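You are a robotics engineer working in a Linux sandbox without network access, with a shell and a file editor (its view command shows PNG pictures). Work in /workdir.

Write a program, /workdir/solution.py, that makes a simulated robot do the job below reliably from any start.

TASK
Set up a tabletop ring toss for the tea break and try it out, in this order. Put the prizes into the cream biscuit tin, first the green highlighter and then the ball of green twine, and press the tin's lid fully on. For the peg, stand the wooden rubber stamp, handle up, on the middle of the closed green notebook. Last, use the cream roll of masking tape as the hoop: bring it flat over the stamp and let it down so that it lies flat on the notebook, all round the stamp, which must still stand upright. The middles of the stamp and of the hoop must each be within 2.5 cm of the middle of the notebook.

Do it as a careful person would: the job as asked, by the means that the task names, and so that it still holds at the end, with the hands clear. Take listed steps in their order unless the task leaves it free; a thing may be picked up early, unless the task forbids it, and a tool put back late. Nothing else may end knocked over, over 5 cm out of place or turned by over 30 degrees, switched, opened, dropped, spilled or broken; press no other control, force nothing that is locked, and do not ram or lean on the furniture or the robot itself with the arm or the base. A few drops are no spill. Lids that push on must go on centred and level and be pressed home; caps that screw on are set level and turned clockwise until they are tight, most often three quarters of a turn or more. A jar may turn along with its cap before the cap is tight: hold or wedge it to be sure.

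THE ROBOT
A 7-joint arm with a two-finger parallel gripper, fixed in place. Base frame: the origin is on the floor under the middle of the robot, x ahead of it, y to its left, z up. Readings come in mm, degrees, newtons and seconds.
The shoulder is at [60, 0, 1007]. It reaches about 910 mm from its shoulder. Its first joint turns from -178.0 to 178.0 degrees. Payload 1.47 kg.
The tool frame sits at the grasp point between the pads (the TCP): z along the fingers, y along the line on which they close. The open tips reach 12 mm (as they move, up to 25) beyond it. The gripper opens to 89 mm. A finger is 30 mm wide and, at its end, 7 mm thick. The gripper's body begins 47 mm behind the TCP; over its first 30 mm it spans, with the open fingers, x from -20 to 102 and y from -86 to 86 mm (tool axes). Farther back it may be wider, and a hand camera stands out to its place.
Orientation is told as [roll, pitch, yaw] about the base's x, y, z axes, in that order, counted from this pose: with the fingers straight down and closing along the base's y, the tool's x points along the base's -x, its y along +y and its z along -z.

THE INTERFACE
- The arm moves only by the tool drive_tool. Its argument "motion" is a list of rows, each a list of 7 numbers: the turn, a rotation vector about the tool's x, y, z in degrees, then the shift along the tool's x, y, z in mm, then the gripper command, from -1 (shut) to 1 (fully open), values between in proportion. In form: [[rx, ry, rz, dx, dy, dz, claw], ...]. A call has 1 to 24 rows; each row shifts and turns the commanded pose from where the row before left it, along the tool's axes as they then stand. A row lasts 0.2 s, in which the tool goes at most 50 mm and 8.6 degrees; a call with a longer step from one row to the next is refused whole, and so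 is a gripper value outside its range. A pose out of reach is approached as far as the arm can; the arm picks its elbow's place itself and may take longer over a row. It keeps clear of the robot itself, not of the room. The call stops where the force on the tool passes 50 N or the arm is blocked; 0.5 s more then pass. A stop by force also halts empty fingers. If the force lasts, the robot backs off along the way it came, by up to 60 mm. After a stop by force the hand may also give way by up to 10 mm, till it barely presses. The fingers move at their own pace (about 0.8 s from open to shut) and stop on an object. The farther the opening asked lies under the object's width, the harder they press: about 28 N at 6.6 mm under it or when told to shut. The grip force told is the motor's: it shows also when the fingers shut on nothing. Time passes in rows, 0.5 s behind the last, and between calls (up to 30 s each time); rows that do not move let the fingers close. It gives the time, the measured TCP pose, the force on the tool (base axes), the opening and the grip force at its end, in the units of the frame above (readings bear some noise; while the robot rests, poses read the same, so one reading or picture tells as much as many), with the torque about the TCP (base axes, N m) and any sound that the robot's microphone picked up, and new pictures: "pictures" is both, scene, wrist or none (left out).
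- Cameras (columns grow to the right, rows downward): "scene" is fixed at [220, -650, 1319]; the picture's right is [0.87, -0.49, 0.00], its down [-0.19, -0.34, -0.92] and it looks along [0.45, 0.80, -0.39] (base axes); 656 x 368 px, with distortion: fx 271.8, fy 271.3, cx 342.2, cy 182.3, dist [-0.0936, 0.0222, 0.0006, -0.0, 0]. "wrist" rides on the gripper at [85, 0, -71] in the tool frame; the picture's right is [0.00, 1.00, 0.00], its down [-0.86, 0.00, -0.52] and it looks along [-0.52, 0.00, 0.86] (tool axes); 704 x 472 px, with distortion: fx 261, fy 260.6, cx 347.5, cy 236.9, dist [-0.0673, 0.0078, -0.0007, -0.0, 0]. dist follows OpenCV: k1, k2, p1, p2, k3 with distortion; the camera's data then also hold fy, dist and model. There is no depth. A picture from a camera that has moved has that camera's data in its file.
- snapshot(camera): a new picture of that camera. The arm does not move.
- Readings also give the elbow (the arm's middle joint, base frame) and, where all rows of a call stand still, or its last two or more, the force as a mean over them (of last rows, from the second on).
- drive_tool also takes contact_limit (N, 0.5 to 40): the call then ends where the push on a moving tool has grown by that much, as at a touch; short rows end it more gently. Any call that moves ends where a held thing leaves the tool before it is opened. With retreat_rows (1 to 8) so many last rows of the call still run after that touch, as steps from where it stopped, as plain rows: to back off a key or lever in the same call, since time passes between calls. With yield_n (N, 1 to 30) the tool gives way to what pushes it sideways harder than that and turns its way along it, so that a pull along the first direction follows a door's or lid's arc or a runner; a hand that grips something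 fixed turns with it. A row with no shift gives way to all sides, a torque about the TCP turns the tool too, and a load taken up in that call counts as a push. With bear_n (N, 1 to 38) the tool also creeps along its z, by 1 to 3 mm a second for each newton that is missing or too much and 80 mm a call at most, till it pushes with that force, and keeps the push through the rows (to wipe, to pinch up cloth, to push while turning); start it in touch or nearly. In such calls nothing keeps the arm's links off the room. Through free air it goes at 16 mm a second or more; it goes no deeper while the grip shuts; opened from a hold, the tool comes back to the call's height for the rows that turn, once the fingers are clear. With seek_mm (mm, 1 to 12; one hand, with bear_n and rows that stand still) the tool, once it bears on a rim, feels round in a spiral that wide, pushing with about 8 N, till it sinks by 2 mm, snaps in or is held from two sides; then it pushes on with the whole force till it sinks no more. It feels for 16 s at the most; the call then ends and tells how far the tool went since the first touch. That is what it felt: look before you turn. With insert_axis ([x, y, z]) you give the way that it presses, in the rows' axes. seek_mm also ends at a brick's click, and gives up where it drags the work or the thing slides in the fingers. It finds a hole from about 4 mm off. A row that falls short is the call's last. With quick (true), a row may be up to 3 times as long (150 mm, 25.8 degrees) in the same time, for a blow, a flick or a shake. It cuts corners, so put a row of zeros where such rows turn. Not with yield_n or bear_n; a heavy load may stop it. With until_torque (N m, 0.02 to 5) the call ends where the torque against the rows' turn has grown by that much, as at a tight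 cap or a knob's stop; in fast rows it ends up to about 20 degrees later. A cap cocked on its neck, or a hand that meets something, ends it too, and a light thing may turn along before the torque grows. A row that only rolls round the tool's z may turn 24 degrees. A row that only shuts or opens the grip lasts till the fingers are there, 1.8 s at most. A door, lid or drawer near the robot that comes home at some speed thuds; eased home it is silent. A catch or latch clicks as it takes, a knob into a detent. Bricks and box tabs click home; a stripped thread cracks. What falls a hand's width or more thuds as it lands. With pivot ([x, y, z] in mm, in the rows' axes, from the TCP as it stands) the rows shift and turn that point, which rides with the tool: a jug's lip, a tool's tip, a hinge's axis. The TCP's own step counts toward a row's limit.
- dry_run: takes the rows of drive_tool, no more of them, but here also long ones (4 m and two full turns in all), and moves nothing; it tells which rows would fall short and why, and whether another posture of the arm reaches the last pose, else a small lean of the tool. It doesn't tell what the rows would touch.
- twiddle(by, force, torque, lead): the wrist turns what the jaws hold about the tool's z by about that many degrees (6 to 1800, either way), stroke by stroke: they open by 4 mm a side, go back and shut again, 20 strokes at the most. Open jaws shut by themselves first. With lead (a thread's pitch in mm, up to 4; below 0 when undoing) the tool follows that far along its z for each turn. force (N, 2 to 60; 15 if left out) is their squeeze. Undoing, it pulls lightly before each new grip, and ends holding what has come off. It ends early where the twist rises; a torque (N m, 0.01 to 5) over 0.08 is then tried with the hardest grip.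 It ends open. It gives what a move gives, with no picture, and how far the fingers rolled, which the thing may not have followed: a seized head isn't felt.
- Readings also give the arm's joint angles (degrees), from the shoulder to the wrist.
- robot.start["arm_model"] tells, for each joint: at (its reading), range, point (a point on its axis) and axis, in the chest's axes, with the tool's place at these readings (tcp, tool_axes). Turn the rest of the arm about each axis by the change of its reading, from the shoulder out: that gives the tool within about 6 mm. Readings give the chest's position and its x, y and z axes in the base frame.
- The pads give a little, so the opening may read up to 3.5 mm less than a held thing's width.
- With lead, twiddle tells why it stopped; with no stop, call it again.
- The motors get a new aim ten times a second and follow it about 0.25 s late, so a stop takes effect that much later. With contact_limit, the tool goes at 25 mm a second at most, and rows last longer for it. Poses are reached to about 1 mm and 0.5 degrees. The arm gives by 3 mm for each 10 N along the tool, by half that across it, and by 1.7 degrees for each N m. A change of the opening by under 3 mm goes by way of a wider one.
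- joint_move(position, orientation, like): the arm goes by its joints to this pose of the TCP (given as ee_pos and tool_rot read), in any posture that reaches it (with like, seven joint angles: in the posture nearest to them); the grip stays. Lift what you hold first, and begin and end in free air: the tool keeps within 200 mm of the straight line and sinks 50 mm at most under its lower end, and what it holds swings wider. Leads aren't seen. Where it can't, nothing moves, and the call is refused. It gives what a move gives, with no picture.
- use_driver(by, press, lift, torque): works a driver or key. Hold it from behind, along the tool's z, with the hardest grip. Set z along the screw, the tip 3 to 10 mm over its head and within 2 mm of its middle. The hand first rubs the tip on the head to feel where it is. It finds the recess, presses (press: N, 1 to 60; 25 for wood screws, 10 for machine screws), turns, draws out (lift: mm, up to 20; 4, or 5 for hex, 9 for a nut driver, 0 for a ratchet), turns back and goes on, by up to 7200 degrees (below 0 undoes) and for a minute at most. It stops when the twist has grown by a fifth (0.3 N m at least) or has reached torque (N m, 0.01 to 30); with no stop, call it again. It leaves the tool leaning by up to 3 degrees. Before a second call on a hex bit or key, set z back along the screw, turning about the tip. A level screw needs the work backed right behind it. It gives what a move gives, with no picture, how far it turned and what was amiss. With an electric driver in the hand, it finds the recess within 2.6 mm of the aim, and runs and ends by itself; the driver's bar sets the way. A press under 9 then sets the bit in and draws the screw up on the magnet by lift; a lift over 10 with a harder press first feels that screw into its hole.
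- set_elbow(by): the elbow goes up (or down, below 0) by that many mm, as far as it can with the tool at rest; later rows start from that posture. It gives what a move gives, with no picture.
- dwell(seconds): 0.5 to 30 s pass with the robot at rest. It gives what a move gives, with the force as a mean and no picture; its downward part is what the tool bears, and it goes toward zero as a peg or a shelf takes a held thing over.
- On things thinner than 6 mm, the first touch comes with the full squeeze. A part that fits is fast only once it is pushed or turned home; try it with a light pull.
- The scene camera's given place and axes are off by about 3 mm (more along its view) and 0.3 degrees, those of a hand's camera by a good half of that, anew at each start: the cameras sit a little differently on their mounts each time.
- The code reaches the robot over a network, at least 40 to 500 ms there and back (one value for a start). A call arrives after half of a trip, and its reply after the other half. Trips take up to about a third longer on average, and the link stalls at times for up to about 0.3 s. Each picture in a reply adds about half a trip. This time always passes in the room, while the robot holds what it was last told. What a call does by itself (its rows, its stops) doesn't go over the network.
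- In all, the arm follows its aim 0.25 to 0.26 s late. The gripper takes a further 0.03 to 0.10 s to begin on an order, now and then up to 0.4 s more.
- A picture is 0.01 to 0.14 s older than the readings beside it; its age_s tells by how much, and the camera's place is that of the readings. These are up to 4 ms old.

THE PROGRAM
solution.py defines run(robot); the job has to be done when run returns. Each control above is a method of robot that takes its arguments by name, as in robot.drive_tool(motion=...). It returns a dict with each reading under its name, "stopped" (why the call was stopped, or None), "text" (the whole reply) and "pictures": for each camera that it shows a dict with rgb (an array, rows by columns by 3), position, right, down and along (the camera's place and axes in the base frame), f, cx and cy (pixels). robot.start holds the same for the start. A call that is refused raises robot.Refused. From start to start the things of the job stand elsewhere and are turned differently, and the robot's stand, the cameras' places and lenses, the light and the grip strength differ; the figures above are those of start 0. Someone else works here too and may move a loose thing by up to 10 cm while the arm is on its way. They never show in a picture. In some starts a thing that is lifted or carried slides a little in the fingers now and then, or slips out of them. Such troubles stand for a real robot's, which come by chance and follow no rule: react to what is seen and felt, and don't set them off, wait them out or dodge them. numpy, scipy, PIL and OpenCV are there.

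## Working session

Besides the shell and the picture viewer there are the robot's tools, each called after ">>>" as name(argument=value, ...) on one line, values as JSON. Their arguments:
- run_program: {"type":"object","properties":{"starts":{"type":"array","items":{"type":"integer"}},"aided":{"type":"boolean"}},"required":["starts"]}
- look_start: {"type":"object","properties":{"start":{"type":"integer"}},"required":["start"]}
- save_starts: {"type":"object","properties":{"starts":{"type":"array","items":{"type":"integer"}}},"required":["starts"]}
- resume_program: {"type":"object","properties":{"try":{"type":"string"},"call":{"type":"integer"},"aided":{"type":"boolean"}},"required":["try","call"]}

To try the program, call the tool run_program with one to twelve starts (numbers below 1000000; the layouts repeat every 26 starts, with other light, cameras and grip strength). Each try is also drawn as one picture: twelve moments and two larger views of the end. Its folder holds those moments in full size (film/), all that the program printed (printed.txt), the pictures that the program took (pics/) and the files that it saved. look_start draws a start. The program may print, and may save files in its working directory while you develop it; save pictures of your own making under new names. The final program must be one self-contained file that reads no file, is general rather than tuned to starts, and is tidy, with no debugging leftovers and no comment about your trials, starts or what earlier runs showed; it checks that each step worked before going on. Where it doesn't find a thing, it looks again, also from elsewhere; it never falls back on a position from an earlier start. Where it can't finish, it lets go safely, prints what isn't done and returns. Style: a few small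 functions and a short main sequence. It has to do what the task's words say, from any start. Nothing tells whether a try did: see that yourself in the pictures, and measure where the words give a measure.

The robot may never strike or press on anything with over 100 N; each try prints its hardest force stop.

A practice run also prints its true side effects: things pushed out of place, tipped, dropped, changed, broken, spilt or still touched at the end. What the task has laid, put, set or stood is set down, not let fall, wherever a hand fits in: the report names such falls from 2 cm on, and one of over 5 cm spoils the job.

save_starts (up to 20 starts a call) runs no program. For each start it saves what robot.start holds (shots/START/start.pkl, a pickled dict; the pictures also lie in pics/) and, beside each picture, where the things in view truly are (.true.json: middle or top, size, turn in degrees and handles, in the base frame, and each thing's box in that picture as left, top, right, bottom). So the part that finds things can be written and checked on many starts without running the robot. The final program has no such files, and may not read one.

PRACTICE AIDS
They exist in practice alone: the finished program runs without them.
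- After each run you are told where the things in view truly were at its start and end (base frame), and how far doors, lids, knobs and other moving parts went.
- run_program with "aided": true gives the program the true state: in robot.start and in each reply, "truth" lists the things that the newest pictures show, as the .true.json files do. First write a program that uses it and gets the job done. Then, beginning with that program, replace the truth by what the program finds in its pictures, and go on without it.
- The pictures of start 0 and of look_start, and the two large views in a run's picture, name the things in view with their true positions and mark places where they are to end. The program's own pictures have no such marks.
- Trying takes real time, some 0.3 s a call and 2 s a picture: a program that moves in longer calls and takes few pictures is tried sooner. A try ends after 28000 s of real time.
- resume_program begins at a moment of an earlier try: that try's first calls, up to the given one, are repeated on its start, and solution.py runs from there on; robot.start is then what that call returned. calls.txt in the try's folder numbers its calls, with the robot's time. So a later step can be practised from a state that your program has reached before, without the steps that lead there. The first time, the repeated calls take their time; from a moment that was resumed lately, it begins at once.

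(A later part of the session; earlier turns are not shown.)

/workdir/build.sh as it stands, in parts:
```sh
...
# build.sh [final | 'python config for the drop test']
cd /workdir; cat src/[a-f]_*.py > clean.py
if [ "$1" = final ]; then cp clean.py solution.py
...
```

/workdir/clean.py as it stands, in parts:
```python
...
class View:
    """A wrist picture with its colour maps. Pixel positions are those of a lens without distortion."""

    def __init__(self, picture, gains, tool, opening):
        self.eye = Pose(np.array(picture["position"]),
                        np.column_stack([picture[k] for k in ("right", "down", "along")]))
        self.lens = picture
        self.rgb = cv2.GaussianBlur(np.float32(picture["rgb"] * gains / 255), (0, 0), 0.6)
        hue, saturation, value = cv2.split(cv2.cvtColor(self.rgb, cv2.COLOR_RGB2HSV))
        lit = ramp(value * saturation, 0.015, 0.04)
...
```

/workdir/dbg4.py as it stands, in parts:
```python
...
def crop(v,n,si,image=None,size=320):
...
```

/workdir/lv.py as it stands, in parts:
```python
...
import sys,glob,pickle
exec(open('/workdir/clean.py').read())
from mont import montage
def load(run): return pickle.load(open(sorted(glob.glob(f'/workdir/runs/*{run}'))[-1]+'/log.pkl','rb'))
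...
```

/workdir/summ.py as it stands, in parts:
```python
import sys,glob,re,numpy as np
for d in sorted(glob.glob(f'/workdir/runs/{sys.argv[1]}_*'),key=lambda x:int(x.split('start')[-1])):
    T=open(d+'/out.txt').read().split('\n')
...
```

>>> run_program(starts=[1040,1042,1044,1046,1048,1050,1052,1054,1056,1058,1060,1062])

```text
start 1040: the program ran to its end; ended at 224 s after 118 calls; force stops 0; side effects: none; picture: runs/036_start1040/film.png
truly, at the start (base frame, mm): highlighter middle [238.0, 385.0, 758.0], turned -172.0 degrees; biscuit tin middle [435.0, 517.0, 792.0], turned -123.0 degrees; ball of twine middle [360.0, 335.0, 785.0], turned -15.0 degrees; rubber stamp middle [720.0, 354.0, 789.0], turned -45.0 degrees; notebook middle [539.0, 303.0, 756.0], turned -48.0 degrees; masking tape middle [579.0, 59.0, 762.0], turned 112.0 degrees; lid middle [169.0, 608.0, 767.0], turned -45.0 degrees
truly, at the end (base frame, mm): biscuit tin middle [434.0, 517.0, 792.0], turned -123.0 degrees; rubber stamp middle [541.0, 302.0, 802.0], turned 1.0 degrees; notebook middle [539.0, 303.0, 756.0], turned -48.0 degrees; masking tape middle [541.0, 301.0, 775.0], turned 109.0 degrees; lid middle [434.0, 517.0, 838.0], turned -75.0 degrees; order card middle [742.0, 248.0, 750.0], turned -43.0 degrees; desk fan speed dial middle [710.0, 583.0, 797.0], turned to 0.0 degrees (shut 0.0, open 120.0); ink pad middle [851.0, 138.0, 757.0], turned -45.0 degrees; desk fan vanes middle [730.0, 604.0, 1015.0], turned to -0.0 degrees (shut 0.0, open 180.0)
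truly, parts that move: top green box blank left dust flap turns from 90 (shut) to 0 (open) degrees: 0 at the start, 0 to 0 on the way, 0 at the end; green box blank left dust flap turns from 90 (shut) to 0 (open) degrees: 0 at the start, 0 to 0 on the way, 0 at the end; green box blank left dust flap turns from 90 (shut) to 0 (open) degrees: 0 at the start, 0 to 0 on the way, 0 at the end; desk fan speed dial turns from 0 (shut) to 120 (open) degrees: 0 at the start, 0 to 0 on the way, 0 at the end; top green box blank tuck flap turns from 90 (shut) to 0 (open) degrees: -0.1 at the start, -0.1 to -0.1 on the way, -0.1 at the end; green box blank tuck flap turns from 90 (shut) to 0 (open) degrees: -0.1 at the start, -0.1 to -0.1 on the way, -0.1 at the end; green box blank tuck flap turns from 90 (shut) to 0 (open) degrees: 0 at the start, 0 to 0 on the way, 0 at the end; green box blank tuck flap turns from 90 (shut) to 0 (open) degrees: 0 at the start, 0 to 0 on the way, 0 at the end
The ring toss is set up and tried out.

start 1042: the program ran to its end; ended at 198 s after 128 calls; force stops 0; side effects: none; picture: runs/036_start1042/film.png
truly, at the start (base frame, mm): highlighter middle [187.0, 380.0, 758.0], turned 37.0 degrees; biscuit tin middle [422.0, 476.0, 792.0], turned -38.0 degrees; ball of twine middle [273.0, 366.0, 785.0], turned 45.0 degrees; rubber stamp middle [543.0, 361.0, 789.0], turned -45.0 degrees; notebook middle [463.0, 189.0, 756.0], turned -138.0 degrees; masking tape middle [668.0, -99.0, 762.0], turned -179.0 degrees; lid middle [134.0, 573.0, 767.0], turned -45.0 degrees
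truly, at the end (base frame, mm): biscuit tin middle [422.0, 475.0, 792.0], turned -38.0 degrees; rubber stamp middle [462.0, 187.0, 802.0], turned -120.0 degrees; notebook middle [463.0, 189.0, 756.0], turned -138.0 degrees; masking tape middle [463.0, 188.0, 775.0], turned -112.0 degrees; lid middle [422.0, 475.0, 838.0], turned -15.0 degrees; order card middle [707.0, 212.0, 750.0], turned -43.0 degrees; ink pad middle [816.0, 102.0, 757.0], turned -45.0 degrees
truly, parts that move: desk fan speed dial turns from 0 (shut) to 120 (open) degrees: 0 at the start, 0 to 0 on the way, 0 at the end; top green box blank left dust flap turns from 90 (shut) to 0 (open) degrees: 0 at the start, 0 to 0 on the way, 0 at the end; green box blank left dust flap turns from 90 (shut) to 0 (open) degrees: 0 at the start, 0 to 0 on the way, 0 at the end; green box blank left dust flap turns from 90 (shut) to 0 (open) degrees: 0 at the start, 0 to 0 on the way, 0 at the end; desk fan vanes turns from 0 (shut) to 180 (open) degrees: -0 at the start, -0 to -0 on the way, -0 at the end; top green box blank tuck flap turns from 90 (shut) to 0 (open) degrees: -0.1 at the start, -0.1 to -0.1 on the way, -0.1 at the end; green box blank tuck flap turns from 90 (shut) to 0 (open) degrees: -0.1 at the start, -0.1 to -0.1 on the way, -0.1 at the end; green box blank tuck flap turns from 90 (shut) to 0 (open) degrees: 0 at the start, 0 to 0 on the way, 0 at the end
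The ring toss is set up and tried out.

start 1044: the program ran to its end; ended at 262 s after 155 calls; force stops 0; side effects: none; picture: runs/036_start1044/film.png
truly, at the start (base frame, mm): highlighter middle [410.0, 355.0, 758.0], turned 28.0 degrees; biscuit tin middle [600.0, 290.0, 792.0], turned -90.0 degrees; ball of twine middle [342.0, 229.0, 785.0], turned 85.0 degrees; rubber stamp middle [750.0, -127.0, 789.0], turned -90.0 degrees; notebook middle [457.0, 21.0, 756.0], turned 13.0 degrees; masking tape middle [382.0, -298.0, 762.0], turned 159.0 degrees; lid middle [450.0, 510.0, 767.0], turned -90.0 degrees
truly, at the end (base frame, mm): biscuit tin middle [602.0, 289.0, 792.0], turned -90.0 degrees; rubber stamp middle [459.0, 20.0, 802.0], turned -134.0 degrees; notebook middle [457.0, 21.0, 756.0], turned 13.0 degrees; masking tape middle [459.0, 20.0, 775.0], turned -113.0 degrees; order card middle [600.0, -150.0, 750.0], turned -88.0 degrees; lid middle [602.0, 289.0, 838.0], turned -113.0 degrees; ink pad middle [599.0, -305.0, 757.0], turned -90.0 degrees; desk fan speed dial middle [815.0, 110.0, 797.0], turned to 0.0 degrees (shut 0.0, open 120.0); round sticker middle [746.0, -197.0, 751.0], turned -90.0 degrees; ink pad lid middle [671.0, -305.0, 752.0], turned to 180.0 degrees (shut 0.0, open 180.0); round sticker middle [746.0, -235.0, 751.0], turned -90.0 degrees; desk fan vanes middle [843.0, 110.0, 1015.0], turned to -0.0 degrees (shut 0.0, open 180.0)
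truly, parts that move: desk fan vanes turns from 0 (shut) to 180 (open) degrees: -0 at the start, -0 to -0 on the way, -0 at the end; top green box blank left dust flap turns from 90 (shut) to 0 (open) degrees: 0 at the start, 0 to 0 on the way, 0 at the end; desk fan speed dial turns from 0 (shut) to 120 (open) degrees: 0 at the start, 0 to 0 on the way, 0 at the end; top green box blank tuck flap turns from 90 (shut) to 0 (open) degrees: -0.1 at the start, -0.1 to -0.1 on the way, -0.1 at the end; green box blank tuck flap turns from 90 (shut) to 0 (open) degrees: 0 at the start, 0 to 0 on the way, 0 at the end; green box blank tuck flap turns from 90 (shut) to 0 (open) degrees: -0 at the start, -0 to -0 on the way, -0 at the end; top green box blank left back hook flap turns from 90 (shut) to 0 (open) degrees: -0 at the start, -0 to -0 on the way, -0 at the end; green box blank left back hook flap turns from 90 (shut) to 0 (open) degrees: -0 at the start, -0 to -0 on the way, -0 at the end
Mishap: the way down to the twine isn't free
The ring toss is set up and tried out.

start 1046: the program ran to its end; ended at 261 s after 141 calls; force stops 0; side effects: none; picture: runs/036_start1046/film.png
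truly, at the start (base frame, mm): highlighter middle [347.0, 289.0, 758.0], turned -117.0 degrees; biscuit tin middle [425.0, 507.0, 792.0], turned -25.0 degrees; ball of twine middle [280.0, 365.0, 785.0], turned -112.0 degrees; rubber stamp middle [735.0, 282.0, 789.0], turned -45.0 degrees; notebook middle [503.0, 132.0, 756.0], turned 46.0 degrees; masking tape middle [684.0, 15.0, 762.0], turned 173.0 degrees
truly, at the end (base frame, mm): biscuit tin middle [425.0, 506.0, 792.0], turned -24.0 degrees; rubber stamp middle [506.0, 133.0, 802.0], turned -16.0 degrees; notebook middle [503.0, 132.0, 756.0], turned 46.0 degrees; masking tape middle [507.0, 133.0, 775.0], turned 152.0 degrees; order card middle [707.0, 212.0, 750.0], turned -43.0 degrees; lid middle [425.0, 506.0, 838.0], turned -134.0 degrees; ink pad middle [816.0, 102.0, 757.0], turned -45.0 degrees
truly, parts that move: desk fan speed dial turns from 0 (shut) to 120 (open) degrees: 0 at the start, 0 to 0 on the way, 0 at the end; top green box blank left dust flap turns from 90 (shut) to 0 (open) degrees: 0 at the start, 0 to 0 on the way, 0 at the end; desk fan vanes turns from 0 (shut) to 180 (open) degrees: -0 at the start, -0 to -0 on the way, -0 at the end; top green box blank tuck flap turns from 90 (shut) to 0 (open) degrees: -0.1 at the start, -0.1 to -0.1 on the way, -0.1 at the end; green box blank tuck flap turns from 90 (shut) to 0 (open) degrees: 0 at the start, 0 to 0 on the way, 0 at the end; green box blank tuck flap turns from 90 (shut) to 0 (open) degrees: -0 at the start, -0 to -0 on the way, -0 at the end; top green box blank left back hook flap turns from 90 (shut) to 0 (open) degrees: -0 at the start, -0 to -0 on the way, -0 at the end; green box blank left back hook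 flap turns from 90 (shut) to 0 (open) degrees: -0 at the start, -0 to -0 on the way, -0 at the end
The ring toss is set up and tried out.

start 1048: the program ran to its end; ended at 205 s after 130 calls; force stops 0; side effects: none; picture: runs/036_start1048/film.png
truly, at the start (base frame, mm): highlighter middle [194.0, 322.0, 758.0], turned 139.0 degrees; biscuit tin middle [396.0, 523.0, 792.0], turned -45.0 degrees; ball of twine middle [300.0, 367.0, 785.0], turned 42.0 degrees; rubber stamp middle [640.0, 395.0, 789.0], turned -45.0 degrees; notebook middle [441.0, 262.0, 756.0], turned -38.0 degrees; masking tape middle [658.0, -50.0, 762.0], turned 139.0 degrees
truly, at the end (base frame, mm): biscuit tin middle [396.0, 525.0, 792.0], turned -45.0 degrees; rubber stamp middle [443.0, 259.0, 802.0], turned 0.0 degrees; notebook middle [441.0, 262.0, 756.0], turned -38.0 degrees; masking tape middle [445.0, 258.0, 775.0], turned 146.0 degrees; lid middle [396.0, 525.0, 838.0], turned -7.0 degrees; order card middle [707.0, 212.0, 750.0], turned -43.0 degrees; desk fan speed dial middle [675.0, 548.0, 797.0], turned to 0.0 degrees (shut 0.0, open 120.0)
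truly, parts that move: top green box blank left dust flap turns from 90 (shut) to 0 (open) degrees: 0 at the start, 0 to 0 on the way, 0 at the end; top green box blank tuck flap turns from 90 (shut) to 0 (open) degrees: -0.1 at the start, -0.1 to -0.1 on the way, -0.1 at the end; green box blank tuck flap turns from 90 (shut) to 0 (open) degrees: 0 at the start, 0 to 0 on the way, 0 at the end; desk fan speed dial turns from 0 (shut) to 120 (open) degrees: 0 at the start, 0 to 0 on the way, 0 at the end; green box blank tuck flap turns from 90 (shut) to 0 (open) degrees: 0 at the start, 0 to 0 on the way, 0 at the end; green box blank tuck flap turns from 90 (shut) to 0 (open) degrees: -0 at the start, -0 to -0 on the way, -0 at the end; top green box blank left back hook flap turns from 90 (shut) to 0 (open) degrees: -0 at the start, -0 to -0 on the way, -0 at the end; green box blank tuck flap turns from 90 (shut) to 0 (open) degrees: 0 at the start, 0 to 0 on the way, 0 at the end
The ring toss is set up and tried out.

start 1050: the program ran to its end; ended at 226 s after 118 calls; force stops 0; side effects: none; picture: runs/036_start1050/film.png
truly, at the start (base frame, mm): highlighter middle [254.0, 247.0, 758.0], turned 151.0 degrees; biscuit tin middle [415.0, 499.0, 792.0], turned 60.0 degrees; ball of twine middle [184.0, 374.0, 785.0], turned 128.0 degrees; rubber stamp middle [611.0, 405.0, 789.0], turned -45.0 degrees; notebook middle [466.0, 197.0, 756.0], turned -29.0 degrees; masking tape middle [763.0, -92.0, 762.0], turned -84.0 degrees; lid middle [134.0, 573.0, 767.0], turned -45.0 degrees
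truly, at the end (base frame, mm): biscuit tin middle [414.0, 499.0, 792.0], turned 60.0 degrees; rubber stamp middle [469.0, 197.0, 802.0], turned -15.0 degrees; notebook middle [466.0, 197.0, 756.0], turned -29.0 degrees; masking tape middle [469.0, 196.0, 775.0], turned -88.0 degrees; order card middle [707.0, 212.0, 750.0], turned -43.0 degrees; lid middle [414.0, 499.0, 838.0], turned -138.0 degrees; ink pad middle [816.0, 102.0, 757.0], turned -45.0 degrees
truly, parts that move: top green box blank left dust flap turns from 90 (shut) to 0 (open) degrees: 0 at the start, 0 to 0 on the way, 0 at the end; desk fan speed dial turns from 0 (shut) to 120 (open) degrees: 0 at the start, 0 to 0 on the way, 0 at the end; top green box blank tuck flap turns from 90 (shut) to 0 (open) degrees: -0.1 at the start, -0.1 to -0.1 on the way, -0.1 at the end; green box blank tuck flap turns from 90 (shut) to 0 (open) degrees: 0 at the start, 0 to 0 on the way, 0 at the end; green box blank tuck flap turns from 90 (shut) to 0 (open) degrees: 0 at the start, 0 to 0 on the way, 0 at the end; green box blank tuck flap turns from 90 (shut) to 0 (open) degrees: -0 at the start, -0 to -0 on the way, -0 at the end; top green box blank lid turns from 90 (shut) to 0 (open) degrees: 0 at the start, 0 to 0 on the way, 0 at the end; green box blank tuck flap turns from 90 (shut) to 0 (open) degrees: 0 at the start, 0 to 0 on the way, 0 at the end
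The ring toss is set up and tried out.

start 1052: the program ran to its end; ended at 230 s after 124 calls; force stops 0; side effects: none; picture: runs/036_start1052/film.png
truly, at the start (base frame, mm): highlighter middle [260.0, 359.0, 758.0], turned -148.0 degrees; biscuit tin middle [457.0, 489.0, 792.0], turned -50.0 degrees; ball of twine middle [344.0, 315.0, 785.0], turned -94.0 degrees; rubber stamp middle [747.0, 291.0, 789.0], turned -45.0 degrees; notebook middle [477.0, 198.0, 756.0], turned -32.0 degrees; masking tape middle [685.0, -104.0, 762.0], turned 23.0 degrees; lid middle [134.0, 573.0, 767.0], turned -45.0 degrees
truly, at the end (base frame, mm): biscuit tin middle [458.0, 490.0, 792.0], turned -50.0 degrees; rubber stamp middle [481.0, 197.0, 802.0], turned -14.0 degrees; notebook middle [477.0, 198.0, 756.0], turned -32.0 degrees; masking tape middle [481.0, 198.0, 775.0], turned 19.0 degrees; order card middle [707.0, 212.0, 750.0], turned -43.0 degrees; lid middle [458.0, 490.0, 838.0], turned -155.0 degrees; ink pad middle [816.0, 102.0, 757.0], turned -45.0 degrees
truly, parts that move: desk fan speed dial turns from 0 (shut) to 120 (open) degrees: 0 at the start, 0 to 0 on the way, 0 at the end; top green box blank left dust flap turns from 90 (shut) to 0 (open) degrees: 0 at the start, 0 to 0 on the way, 0 at the end; green box blank left dust flap turns from 90 (shut) to 0 (open) degrees: 0 at the start, 0 to 0 on the way, 0 at the end; green box blank left dust flap turns from 90 (shut) to 0 (open) degrees: 0 at the start, 0 to 0 on the way, 0 at the end; top green box blank tuck flap turns from 90 (shut) to 0 (open) degrees: -0.1 at the start, -0.1 to -0.1 on the way, -0.1 at the end; top green box blank left back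 hook flap turns from 90 (shut) to 0 (open) degrees: -0 at the start, -0 to -0 on the way, -0 at the end; green box blank left back hook flap turns from 90 (shut) to 0 (open) degrees: -0 at the start, -0 to -0 on the way, -0 at the end; green box blank tuck flap turns from 90 (shut) to 0 (open) degrees: 0 at the start, -0.1 to 0 on the way, -0.1 at the end
The ring toss is set up and tried out.

start 1054: the program ran to its end; ended at 217 s after 123 calls; force stops 0; side effects: none; picture: runs/036_start1054/film.png
truly, at the start (base frame, mm): highlighter middle [278.0, 356.0, 758.0], turned 35.0 degrees; biscuit tin middle [466.0, 523.0, 792.0], turned -45.0 degrees; ball of twine middle [332.0, 296.0, 785.0], turned -34.0 degrees; rubber stamp middle [694.0, 162.0, 789.0], turned -45.0 degrees; notebook middle [541.0, 257.0, 756.0], turned -62.0 degrees; masking tape middle [764.0, -113.0, 762.0], turned 18.0 degrees; lid middle [205.0, 573.0, 767.0], turned -45.0 degrees
truly, at the end (base frame, mm): biscuit tin middle [557.0, 512.0, 792.0], turned -48.0 degrees; rubber stamp middle [544.0, 253.0, 802.0], turned -1.0 degrees; notebook middle [541.0, 257.0, 756.0], turned -62.0 degrees; masking tape middle [544.0, 253.0, 775.0], turned 27.0 degrees; lid middle [557.0, 512.0, 838.0], turned -19.0 degrees; order card middle [778.0, 212.0, 750.0], turned -43.0 degrees
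truly, parts that move: top green box blank left dust flap turns from 90 (shut) to 0 (open) degrees: 0 at the start, 0 to 0 on the way, 0 at the end; top green box blank tuck flap turns from 90 (shut) to 0 (open) degrees: -0.1 at the start, -0.1 to -0.1 on the way, -0.1 at the end; green box blank tuck flap turns from 90 (shut) to 0 (open) degrees: -0.1 at the start, -0.1 to -0.1 on the way, -0.1 at the end; green box blank tuck flap turns from 90 (shut) to 0 (open) degrees: 0 at the start, 0 to 0 on the way, 0 at the end; green box blank tuck flap turns from 90 (shut) to 0 (open) degrees: 0 at the start, 0 to 0 on the way, 0 at the end; green box blank tuck flap turns from 90 (shut) to 0 (open) degrees: -0 at the start, -0 to -0 on the way, -0 at the end; desk fan speed dial turns from 0 (shut) to 120 (open) degrees: 0 at the start, 0 to 0 on the way, 0 at the end; green box blank tuck flap turns from 90 (shut) to 0 (open) degrees: 0 at the start, 0 to 0 on the way, 0 at the end
The ring toss is set up and tried out.

start 1056: the program ran to its end; ended at 227 s after 155 calls; force stops 0; side effects: none; picture: runs/036_start1056/film.png
truly, at the start (base frame, mm): highlighter middle [467.0, 122.0, 758.0], turned 31.0 degrees; biscuit tin middle [678.0, 78.0, 792.0], turned -4.0 degrees; ball of twine middle [513.0, -8.0, 785.0], turned 17.0 degrees; rubber stamp middle [830.0, -304.0, 789.0], turned -90.0 degrees; notebook middle [559.0, -295.0, 756.0], turned 11.0 degrees; masking tape middle [511.0, -506.0, 762.0], turned -83.0 degrees
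truly, at the end (base frame, mm): biscuit tin middle [680.0, 79.0, 792.0], turned -4.0 degrees; rubber stamp middle [559.0, -294.0, 802.0], turned -60.0 degrees; notebook middle [559.0, -295.0, 756.0], turned 11.0 degrees; masking tape middle [560.0, -293.0, 775.0], turned -96.0 degrees; order card middle [700.0, -350.0, 750.0], turned -88.0 degrees; ink pad middle [699.0, -505.0, 757.0], turned -90.0 degrees; lid middle [680.0, 79.0, 838.0], turned -179.0 degrees; ink pad lid middle [771.0, -505.0, 752.0], turned to 180.0 degrees (shut 0.0, open 180.0); round sticker middle [846.0, -397.0, 751.0], turned -90.0 degrees; backing card of the stickers middle [865.0, -435.0, 750.0], turned -90.0 degrees
truly, parts that move: top green box blank left dust flap turns from 90 (shut) to 0 (open) degrees: 0 at the start, 0 to 0 on the way, 0 at the end; top green box blank tuck flap turns from 90 (shut) to 0 (open) degrees: -0.1 at the start, -0.1 to -0.1 on the way, -0.1 at the end; green box blank tuck flap turns from 90 (shut) to 0 (open) degrees: 0 at the start, 0 to 0 on the way, 0 at the end; desk fan speed dial turns from 0 (shut) to 120 (open) degrees: 0 at the start, 0 to 0 on the way, 0 at the end; green box blank tuck flap turns from 90 (shut) to 0 (open) degrees: -0 at the start, -0 to -0 on the way, -0 at the end; green box blank tuck flap turns from 90 (shut) to 0 (open) degrees: 0 at the start, 0 to 0 on the way, 0 at the end; top green box blank left back hook flap turns from 90 (shut) to 0 (open) degrees: -0 at the start, -0 to -0 on the way, -0 at the end; desk fan vanes turns from 0 (shut) to 180 (open) degrees: -0 at the start, -0 to -0 on the way, -0 at the end
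Mishap: stopped in row 2: the held thing left the tool; the commanded pose is now the measured one
The ring toss is set up and tried out.

start 1058: the program ran to its end; ended at 303 s after 150 calls; force stops 0; side effects: none; picture: runs/036_start1058/film.png
truly, at the start (base frame, mm): highlighter middle [410.0, 439.0, 758.0], turned -4.0 degrees; biscuit tin middle [619.0, 362.0, 792.0], turned 24.0 degrees; ball of twine middle [354.0, 355.0, 785.0], turned 110.0 degrees; rubber stamp middle [738.0, -16.0, 789.0], turned -90.0 degrees; notebook middle [388.0, 155.0, 756.0], turned 4.0 degrees; masking tape middle [429.0, -209.0, 762.0], turned 147.0 degrees; order card middle [600.0, -50.0, 750.0], turned -88.0 degrees
truly, at the end (base frame, mm): biscuit tin middle [619.0, 364.0, 792.0], turned 24.0 degrees; rubber stamp middle [390.0, 157.0, 802.0], turned -30.0 degrees; notebook middle [388.0, 155.0, 756.0], turned 4.0 degrees; masking tape middle [391.0, 158.0, 775.0], turned -171.0 degrees; lid middle [619.0, 364.0, 838.0], turned 11.0 degrees; order card middle [600.0, -50.0, 750.0], turned -88.0 degrees
truly, parts that move: desk fan vanes turns from 0 (shut) to 180 (open) degrees: -0 at the start, -0 to -0 on the way, -0 at the end; desk fan speed dial turns from 0 (shut) to 120 (open) degrees: 0 at the start, 0 to 0 on the way, 0 at the end; top green box blank left dust flap turns from 90 (shut) to 0 (open) degrees: 0 at the start, 0 to 0 on the way, 0 at the end; green box blank left dust flap turns from 90 (shut) to 0 (open) degrees: 0 at the start, 0 to 0 on the way, 0 at the end; top green box blank left back hook flap turns from 90 (shut) to 0 (open) degrees: -0 at the start, -0 to -0 on the way, -0 at the end;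 green box blank left back hook flap turns from 90 (shut) to 0 (open) degrees: -0 at the start, -0 to -0 on the way, -0 at the end; top green box blank tuck flap turns from 90 (shut) to 0 (open) degrees: -0.1 at the start, -0.1 to -0.1 on the way, -0.1 at the end; green box blank left back hook flap turns from 90 (shut) to 0 (open) degrees: -0 at the start, -0 to -0 on the way, -0 at the end
Mishap: the tape is no longer where it was
The ring toss is set up and tried out.

start 1060: the program ran to its end; ended at 226 s after 148 calls; force stops 0; side effects: none; picture: runs/036_start1060/film.png
truly, at the start (base frame, mm): highlighter middle [339.0, 374.0, 758.0], turned 177.0 degrees; biscuit tin middle [580.0, 246.0, 792.0], turned -4.0 degrees; ball of twine middle [383.0, 270.0, 785.0], turned 109.0 degrees; rubber stamp middle [751.0, -85.0, 789.0], turned -90.0 degrees; notebook middle [420.0, 30.0, 756.0], turned -90.0 degrees; masking tape middle [402.0, -143.0, 762.0], turned -132.0 degrees; lid middle [450.0, 510.0, 767.0], turned -90.0 degrees
truly, at the end (base frame, mm): biscuit tin middle [585.0, 250.0, 792.0], turned -4.0 degrees; rubber stamp middle [421.0, 27.0, 802.0], turned -120.0 degrees; notebook middle [420.0, 30.0, 756.0], turned -90.0 degrees; masking tape middle [421.0, 28.0, 775.0], turned -95.0 degrees; lid middle [585.0, 250.0, 838.0], turned -176.0 degrees; order card middle [600.0, -150.0, 750.0], turned -88.0 degrees; ink pad middle [599.0, -305.0, 757.0], turned -90.0 degrees
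truly, parts that move: desk fan vanes turns from 0 (shut) to 180 (open) degrees: -0 at the start, -0 to -0 on the way, -0 at the end; desk fan speed dial turns from 0 (shut) to 120 (open) degrees: 0 at the start, 0 to 0 on the way, 0 at the end; top green box blank left dust flap turns from 90 (shut) to 0 (open) degrees: 0 at the start, 0 to 0 on the way, 0 at the end; top green box blank tuck flap turns from 90 (shut) to 0 (open) degrees: -0.1 at the start, -0.1 to -0.1 on the way, -0.1 at the end; green box blank tuck flap turns from 90 (shut) to 0 (open) degrees: 0 at the start, 0 to 0 on the way, 0 at the end; green box blank tuck flap turns from 90 (shut) to 0 (open) degrees: -0 at the start, -0 to -0 on the way, -0 at the end; top green box blank left back hook flap turns from 90 (shut) to 0 (open) degrees: -0 at the start, -0 to -0 on the way, -0 at the end; top green box blank lid turns from 90 (shut) to 0 (open) degrees: 0 at the start, 0 to 0 on the way, 0 at the end
Mishap: the way down to the twine isn't free
The ring toss is set up and tried out.

start 1062: the program ran to its end; ended at 199 s after 123 calls; force stops 0; side effects: none; picture: runs/036_start1062/film.png
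truly, at the start (base frame, mm): highlighter middle [350.0, 418.0, 758.0], turned 175.0 degrees; biscuit tin middle [565.0, 316.0, 792.0], turned -95.0 degrees; ball of twine middle [389.0, 267.0, 785.0], turned -164.0 degrees; rubber stamp middle [729.0, -79.0, 789.0], turned -90.0 degrees; notebook middle [434.0, 57.0, 756.0], turned 96.0 degrees; masking tape middle [342.0, -158.0, 762.0], turned -22.0 degrees; desk fan vanes middle [793.0, 160.0, 1015.0], turned to -0.0 degrees (shut 0.0, open 180.0); order card middle [550.0, -100.0, 750.0], turned -88.0 degrees
truly, at the end (base frame, mm): biscuit tin middle [567.0, 316.0, 792.0], turned -94.0 degrees; rubber stamp middle [433.0, 60.0, 802.0], turned -120.0 degrees; notebook middle [434.0, 57.0, 756.0], turned 96.0 degrees; masking tape middle [434.0, 60.0, 775.0], turned 7.0 degrees; order card middle [550.0, -100.0, 750.0], turned -88.0 degrees; lid middle [567.0, 316.0, 838.0], turned -9.0 degrees; ink pad middle [549.0, -255.0, 757.0], turned -90.0 degrees; round sticker middle [696.0, -147.0, 751.0], turned -90.0 degrees; desk fan speed dial middle [765.0, 160.0, 797.0], turned to 0.0 degrees (shut 0.0, open 120.0); ink pad lid middle [621.0, -255.0, 752.0], turned to 180.0 degrees (shut 0.0, open 180.0); round sticker middle [696.0, -185.0, 751.0], turned -90.0 degrees; desk fan vanes middle [793.0, 160.0, 1015.0], turned to -0.0 degrees (shut 0.0, open 180.0); round sticker middle [734.0, -147.0, 751.0], turned -90.0 degrees; backing card of the stickers middle [715.0, -185.0, 750.0], turned -90.0 degrees; round sticker middle [696.0, -223.0, 751.0], turned -90.0 degrees; round sticker middle [734.0, -185.0, 751.0], turned -90.0 degrees
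truly, parts that move: desk fan vanes turns from 0 (shut) to 180 (open) degrees: -0 at the start, -0 to -0 on the way, -0 at the end; desk fan speed dial turns from 0 (shut) to 120 (open) degrees: 0 at the start, 0 to 0 on the way, 0 at the end; top green box blank left dust flap turns from 90 (shut) to 0 (open) degrees: 0 at the start, 0 to 0 on the way, 0 at the end; top green box blank left back hook flap turns from 90 (shut) to 0 (open) degrees: -0 at the start, -0 to -0 on the way, -0 at the end; top green box blank tuck flap turns from 90 (shut) to 0 (open) degrees: -0.1 at the start, -0.1 to -0.1 on the way, -0.1 at the end; green box blank left back hook flap turns from 90 (shut) to 0 (open) degrees: -0 at the start, -0 to -0 on the way, -0 at the end; green box blank left back hook flap turns from 90 (shut) to 0 (open) degrees: -0 at the start, -0 to -0 on the way, -0 at the end; green box blank tuck flap turns from 90 (shut) to 0 (open) degrees: 0 at the start, -0.1 to 0 on the way, -0.1 at the end
The ring toss is set up and tried out.
```

```bash
cd /workdir && ls runs/036_start1044/pics | head -8; ls runs/036_start1044/pics | wc -l; cat > /tmp/sheet.py <<'EOF'
import sys,glob,json,cv2,numpy as np
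sys.path.insert(0,'/workdir')
import importlib.util
s=importlib.util.spec_from_file_location('m','/workdir/clean.py'); m=importlib.util.module_from_spec(s); s.loader.exec_module(m)
tins=eval(sys.argv[2])
tiles=[]
for d in sorted(glob.glob(f'/workdir/runs/{sys.argv[1]}_*')):
    n=int(d.split('start')[-1]); tin=np.array([*tins[n],790.]); pics=sorted(glob.glob(d+'/pics/*wrist.png')); best=None
    for p in pics:
        c=json.load(open(p[:-4]+'.json')); q=np.array([np.dot(tin-c['position'],c[k]) for k in ('right','down','along')])
        if q[2]<120 or q[2]>420: continue
        u,v=c['cx']+c['f']*q[0]/q[2],c['cy']+c['f']*q[1]/q[2]; r=int(c['f']*135/q[2])
        if abs(q[0]/q[2])>0.5 or abs(q[1]/q[2])>0.5 or np.hypot(*(np.array(c['position'])-tin)[:2])>130: continue
        im=cv2.copyMakeBorder(cv2.imread(p),300,300,300,300,0); crop=cv2.resize(im[int(v)+300-r:int(v)+300+r,int(u)+300-r:int(u)+300+r],(200,200))
        h=cv2.cvtColor(crop[50:150,50:150],cv2.COLOR_BGR2HSV); g=((abs(h[...,0].astype(int)-62)<14)&(h[...,1]>70)).mean()
        if g>0.08: best=crop
    last=cv2.imread(pics[-1]); last=cv2.resize(last[40:340,200:500],(200,200))
    t=np.vstack([best if best is not None else last*0,last]); cv2.putText(t,str(n),(3,16),0,0.55,(0,255,255),2); tiles.append(t)
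while len(tiles)%6: tiles.append(tiles[0]*0)
cv2.imwrite('/workdir/v/sheet.png',np.vstack([np.hstack(tiles[i:i+6]) for i in range(0,len(tiles),6)]))
EOF
python3 /tmp/sheet.py 036 '{1040:(434,517),1042:(422,475),1044:(602,289),1046:(425,506),1048:(396,525),1050:(414,499),1052:(458,490),1054:(557,512),1056:(680,79),1058:(619,364),1060:(585,250),1062:(567,316)}'
```

```text
000_scene.json
000_scene.png
000_wrist.json
000_wrist.png
002_wrist.json
002_wrist.png
006_wrist.json
006_wrist.png
94
```

View /workdir/v/sheet.png

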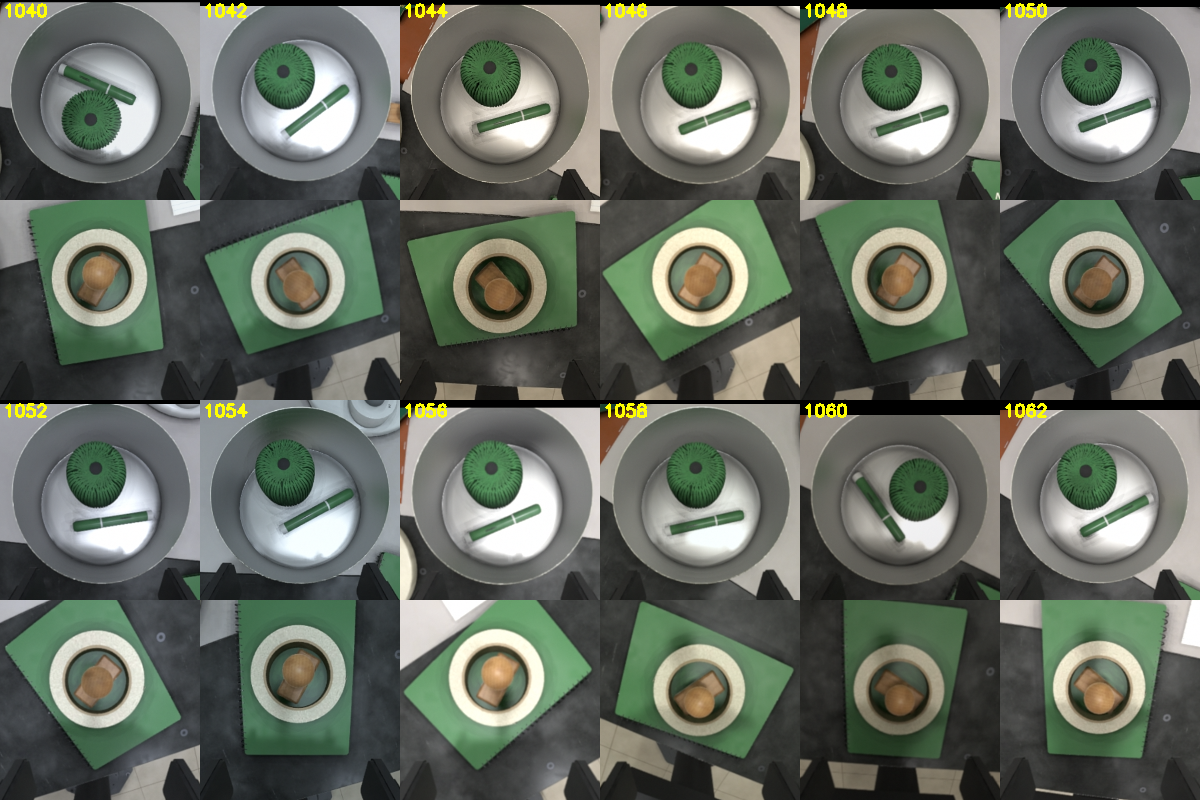

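```bash
cd /workdir && cat > /tmp/strip.py <<'EOF'
import sys,glob,cv2,numpy as np
rows=[]
for spec in sys.argv[1:]:
    run,a=spec.split(':'); pics=sorted(glob.glob(f'/workdir/runs/{run}/pics/*wrist.png'))[int(a):int(a)+6]; row=[]
    for p in pics:
        t=cv2.resize(cv2.imread(p),(234,157),interpolation=cv2.INTER_AREA); cv2.putText(t,run[9:]+' '+p.split('/')[-1][:3],(3,13),0,0.45,(0,255,255),1); row.append(t)
    rows.append(np.hstack(row))
cv2.imwrite('/workdir/v/strip.png',np.vstack(rows))
EOF
python3 /tmp/strip.py 036_start1044:11 036_start1060:11 036_start1054:1 036_start1056:6 036_start1056:12; for s in 1044 1060 1056; do grep -c . runs/036_start$s/calls.txt; grep joint_move runs/036_start$s/calls.txt | tr '\n' ';'; echo; done
```

```text
155
1 3.2 s joint_move;44 87.1 s joint_move;131 222.1 s joint_move;
148
1 3.4 s joint_move;42 74.1 s joint_move;127 194.3 s joint_move;
155
1 3.7 s joint_move;27 47.4 s joint_move;
```

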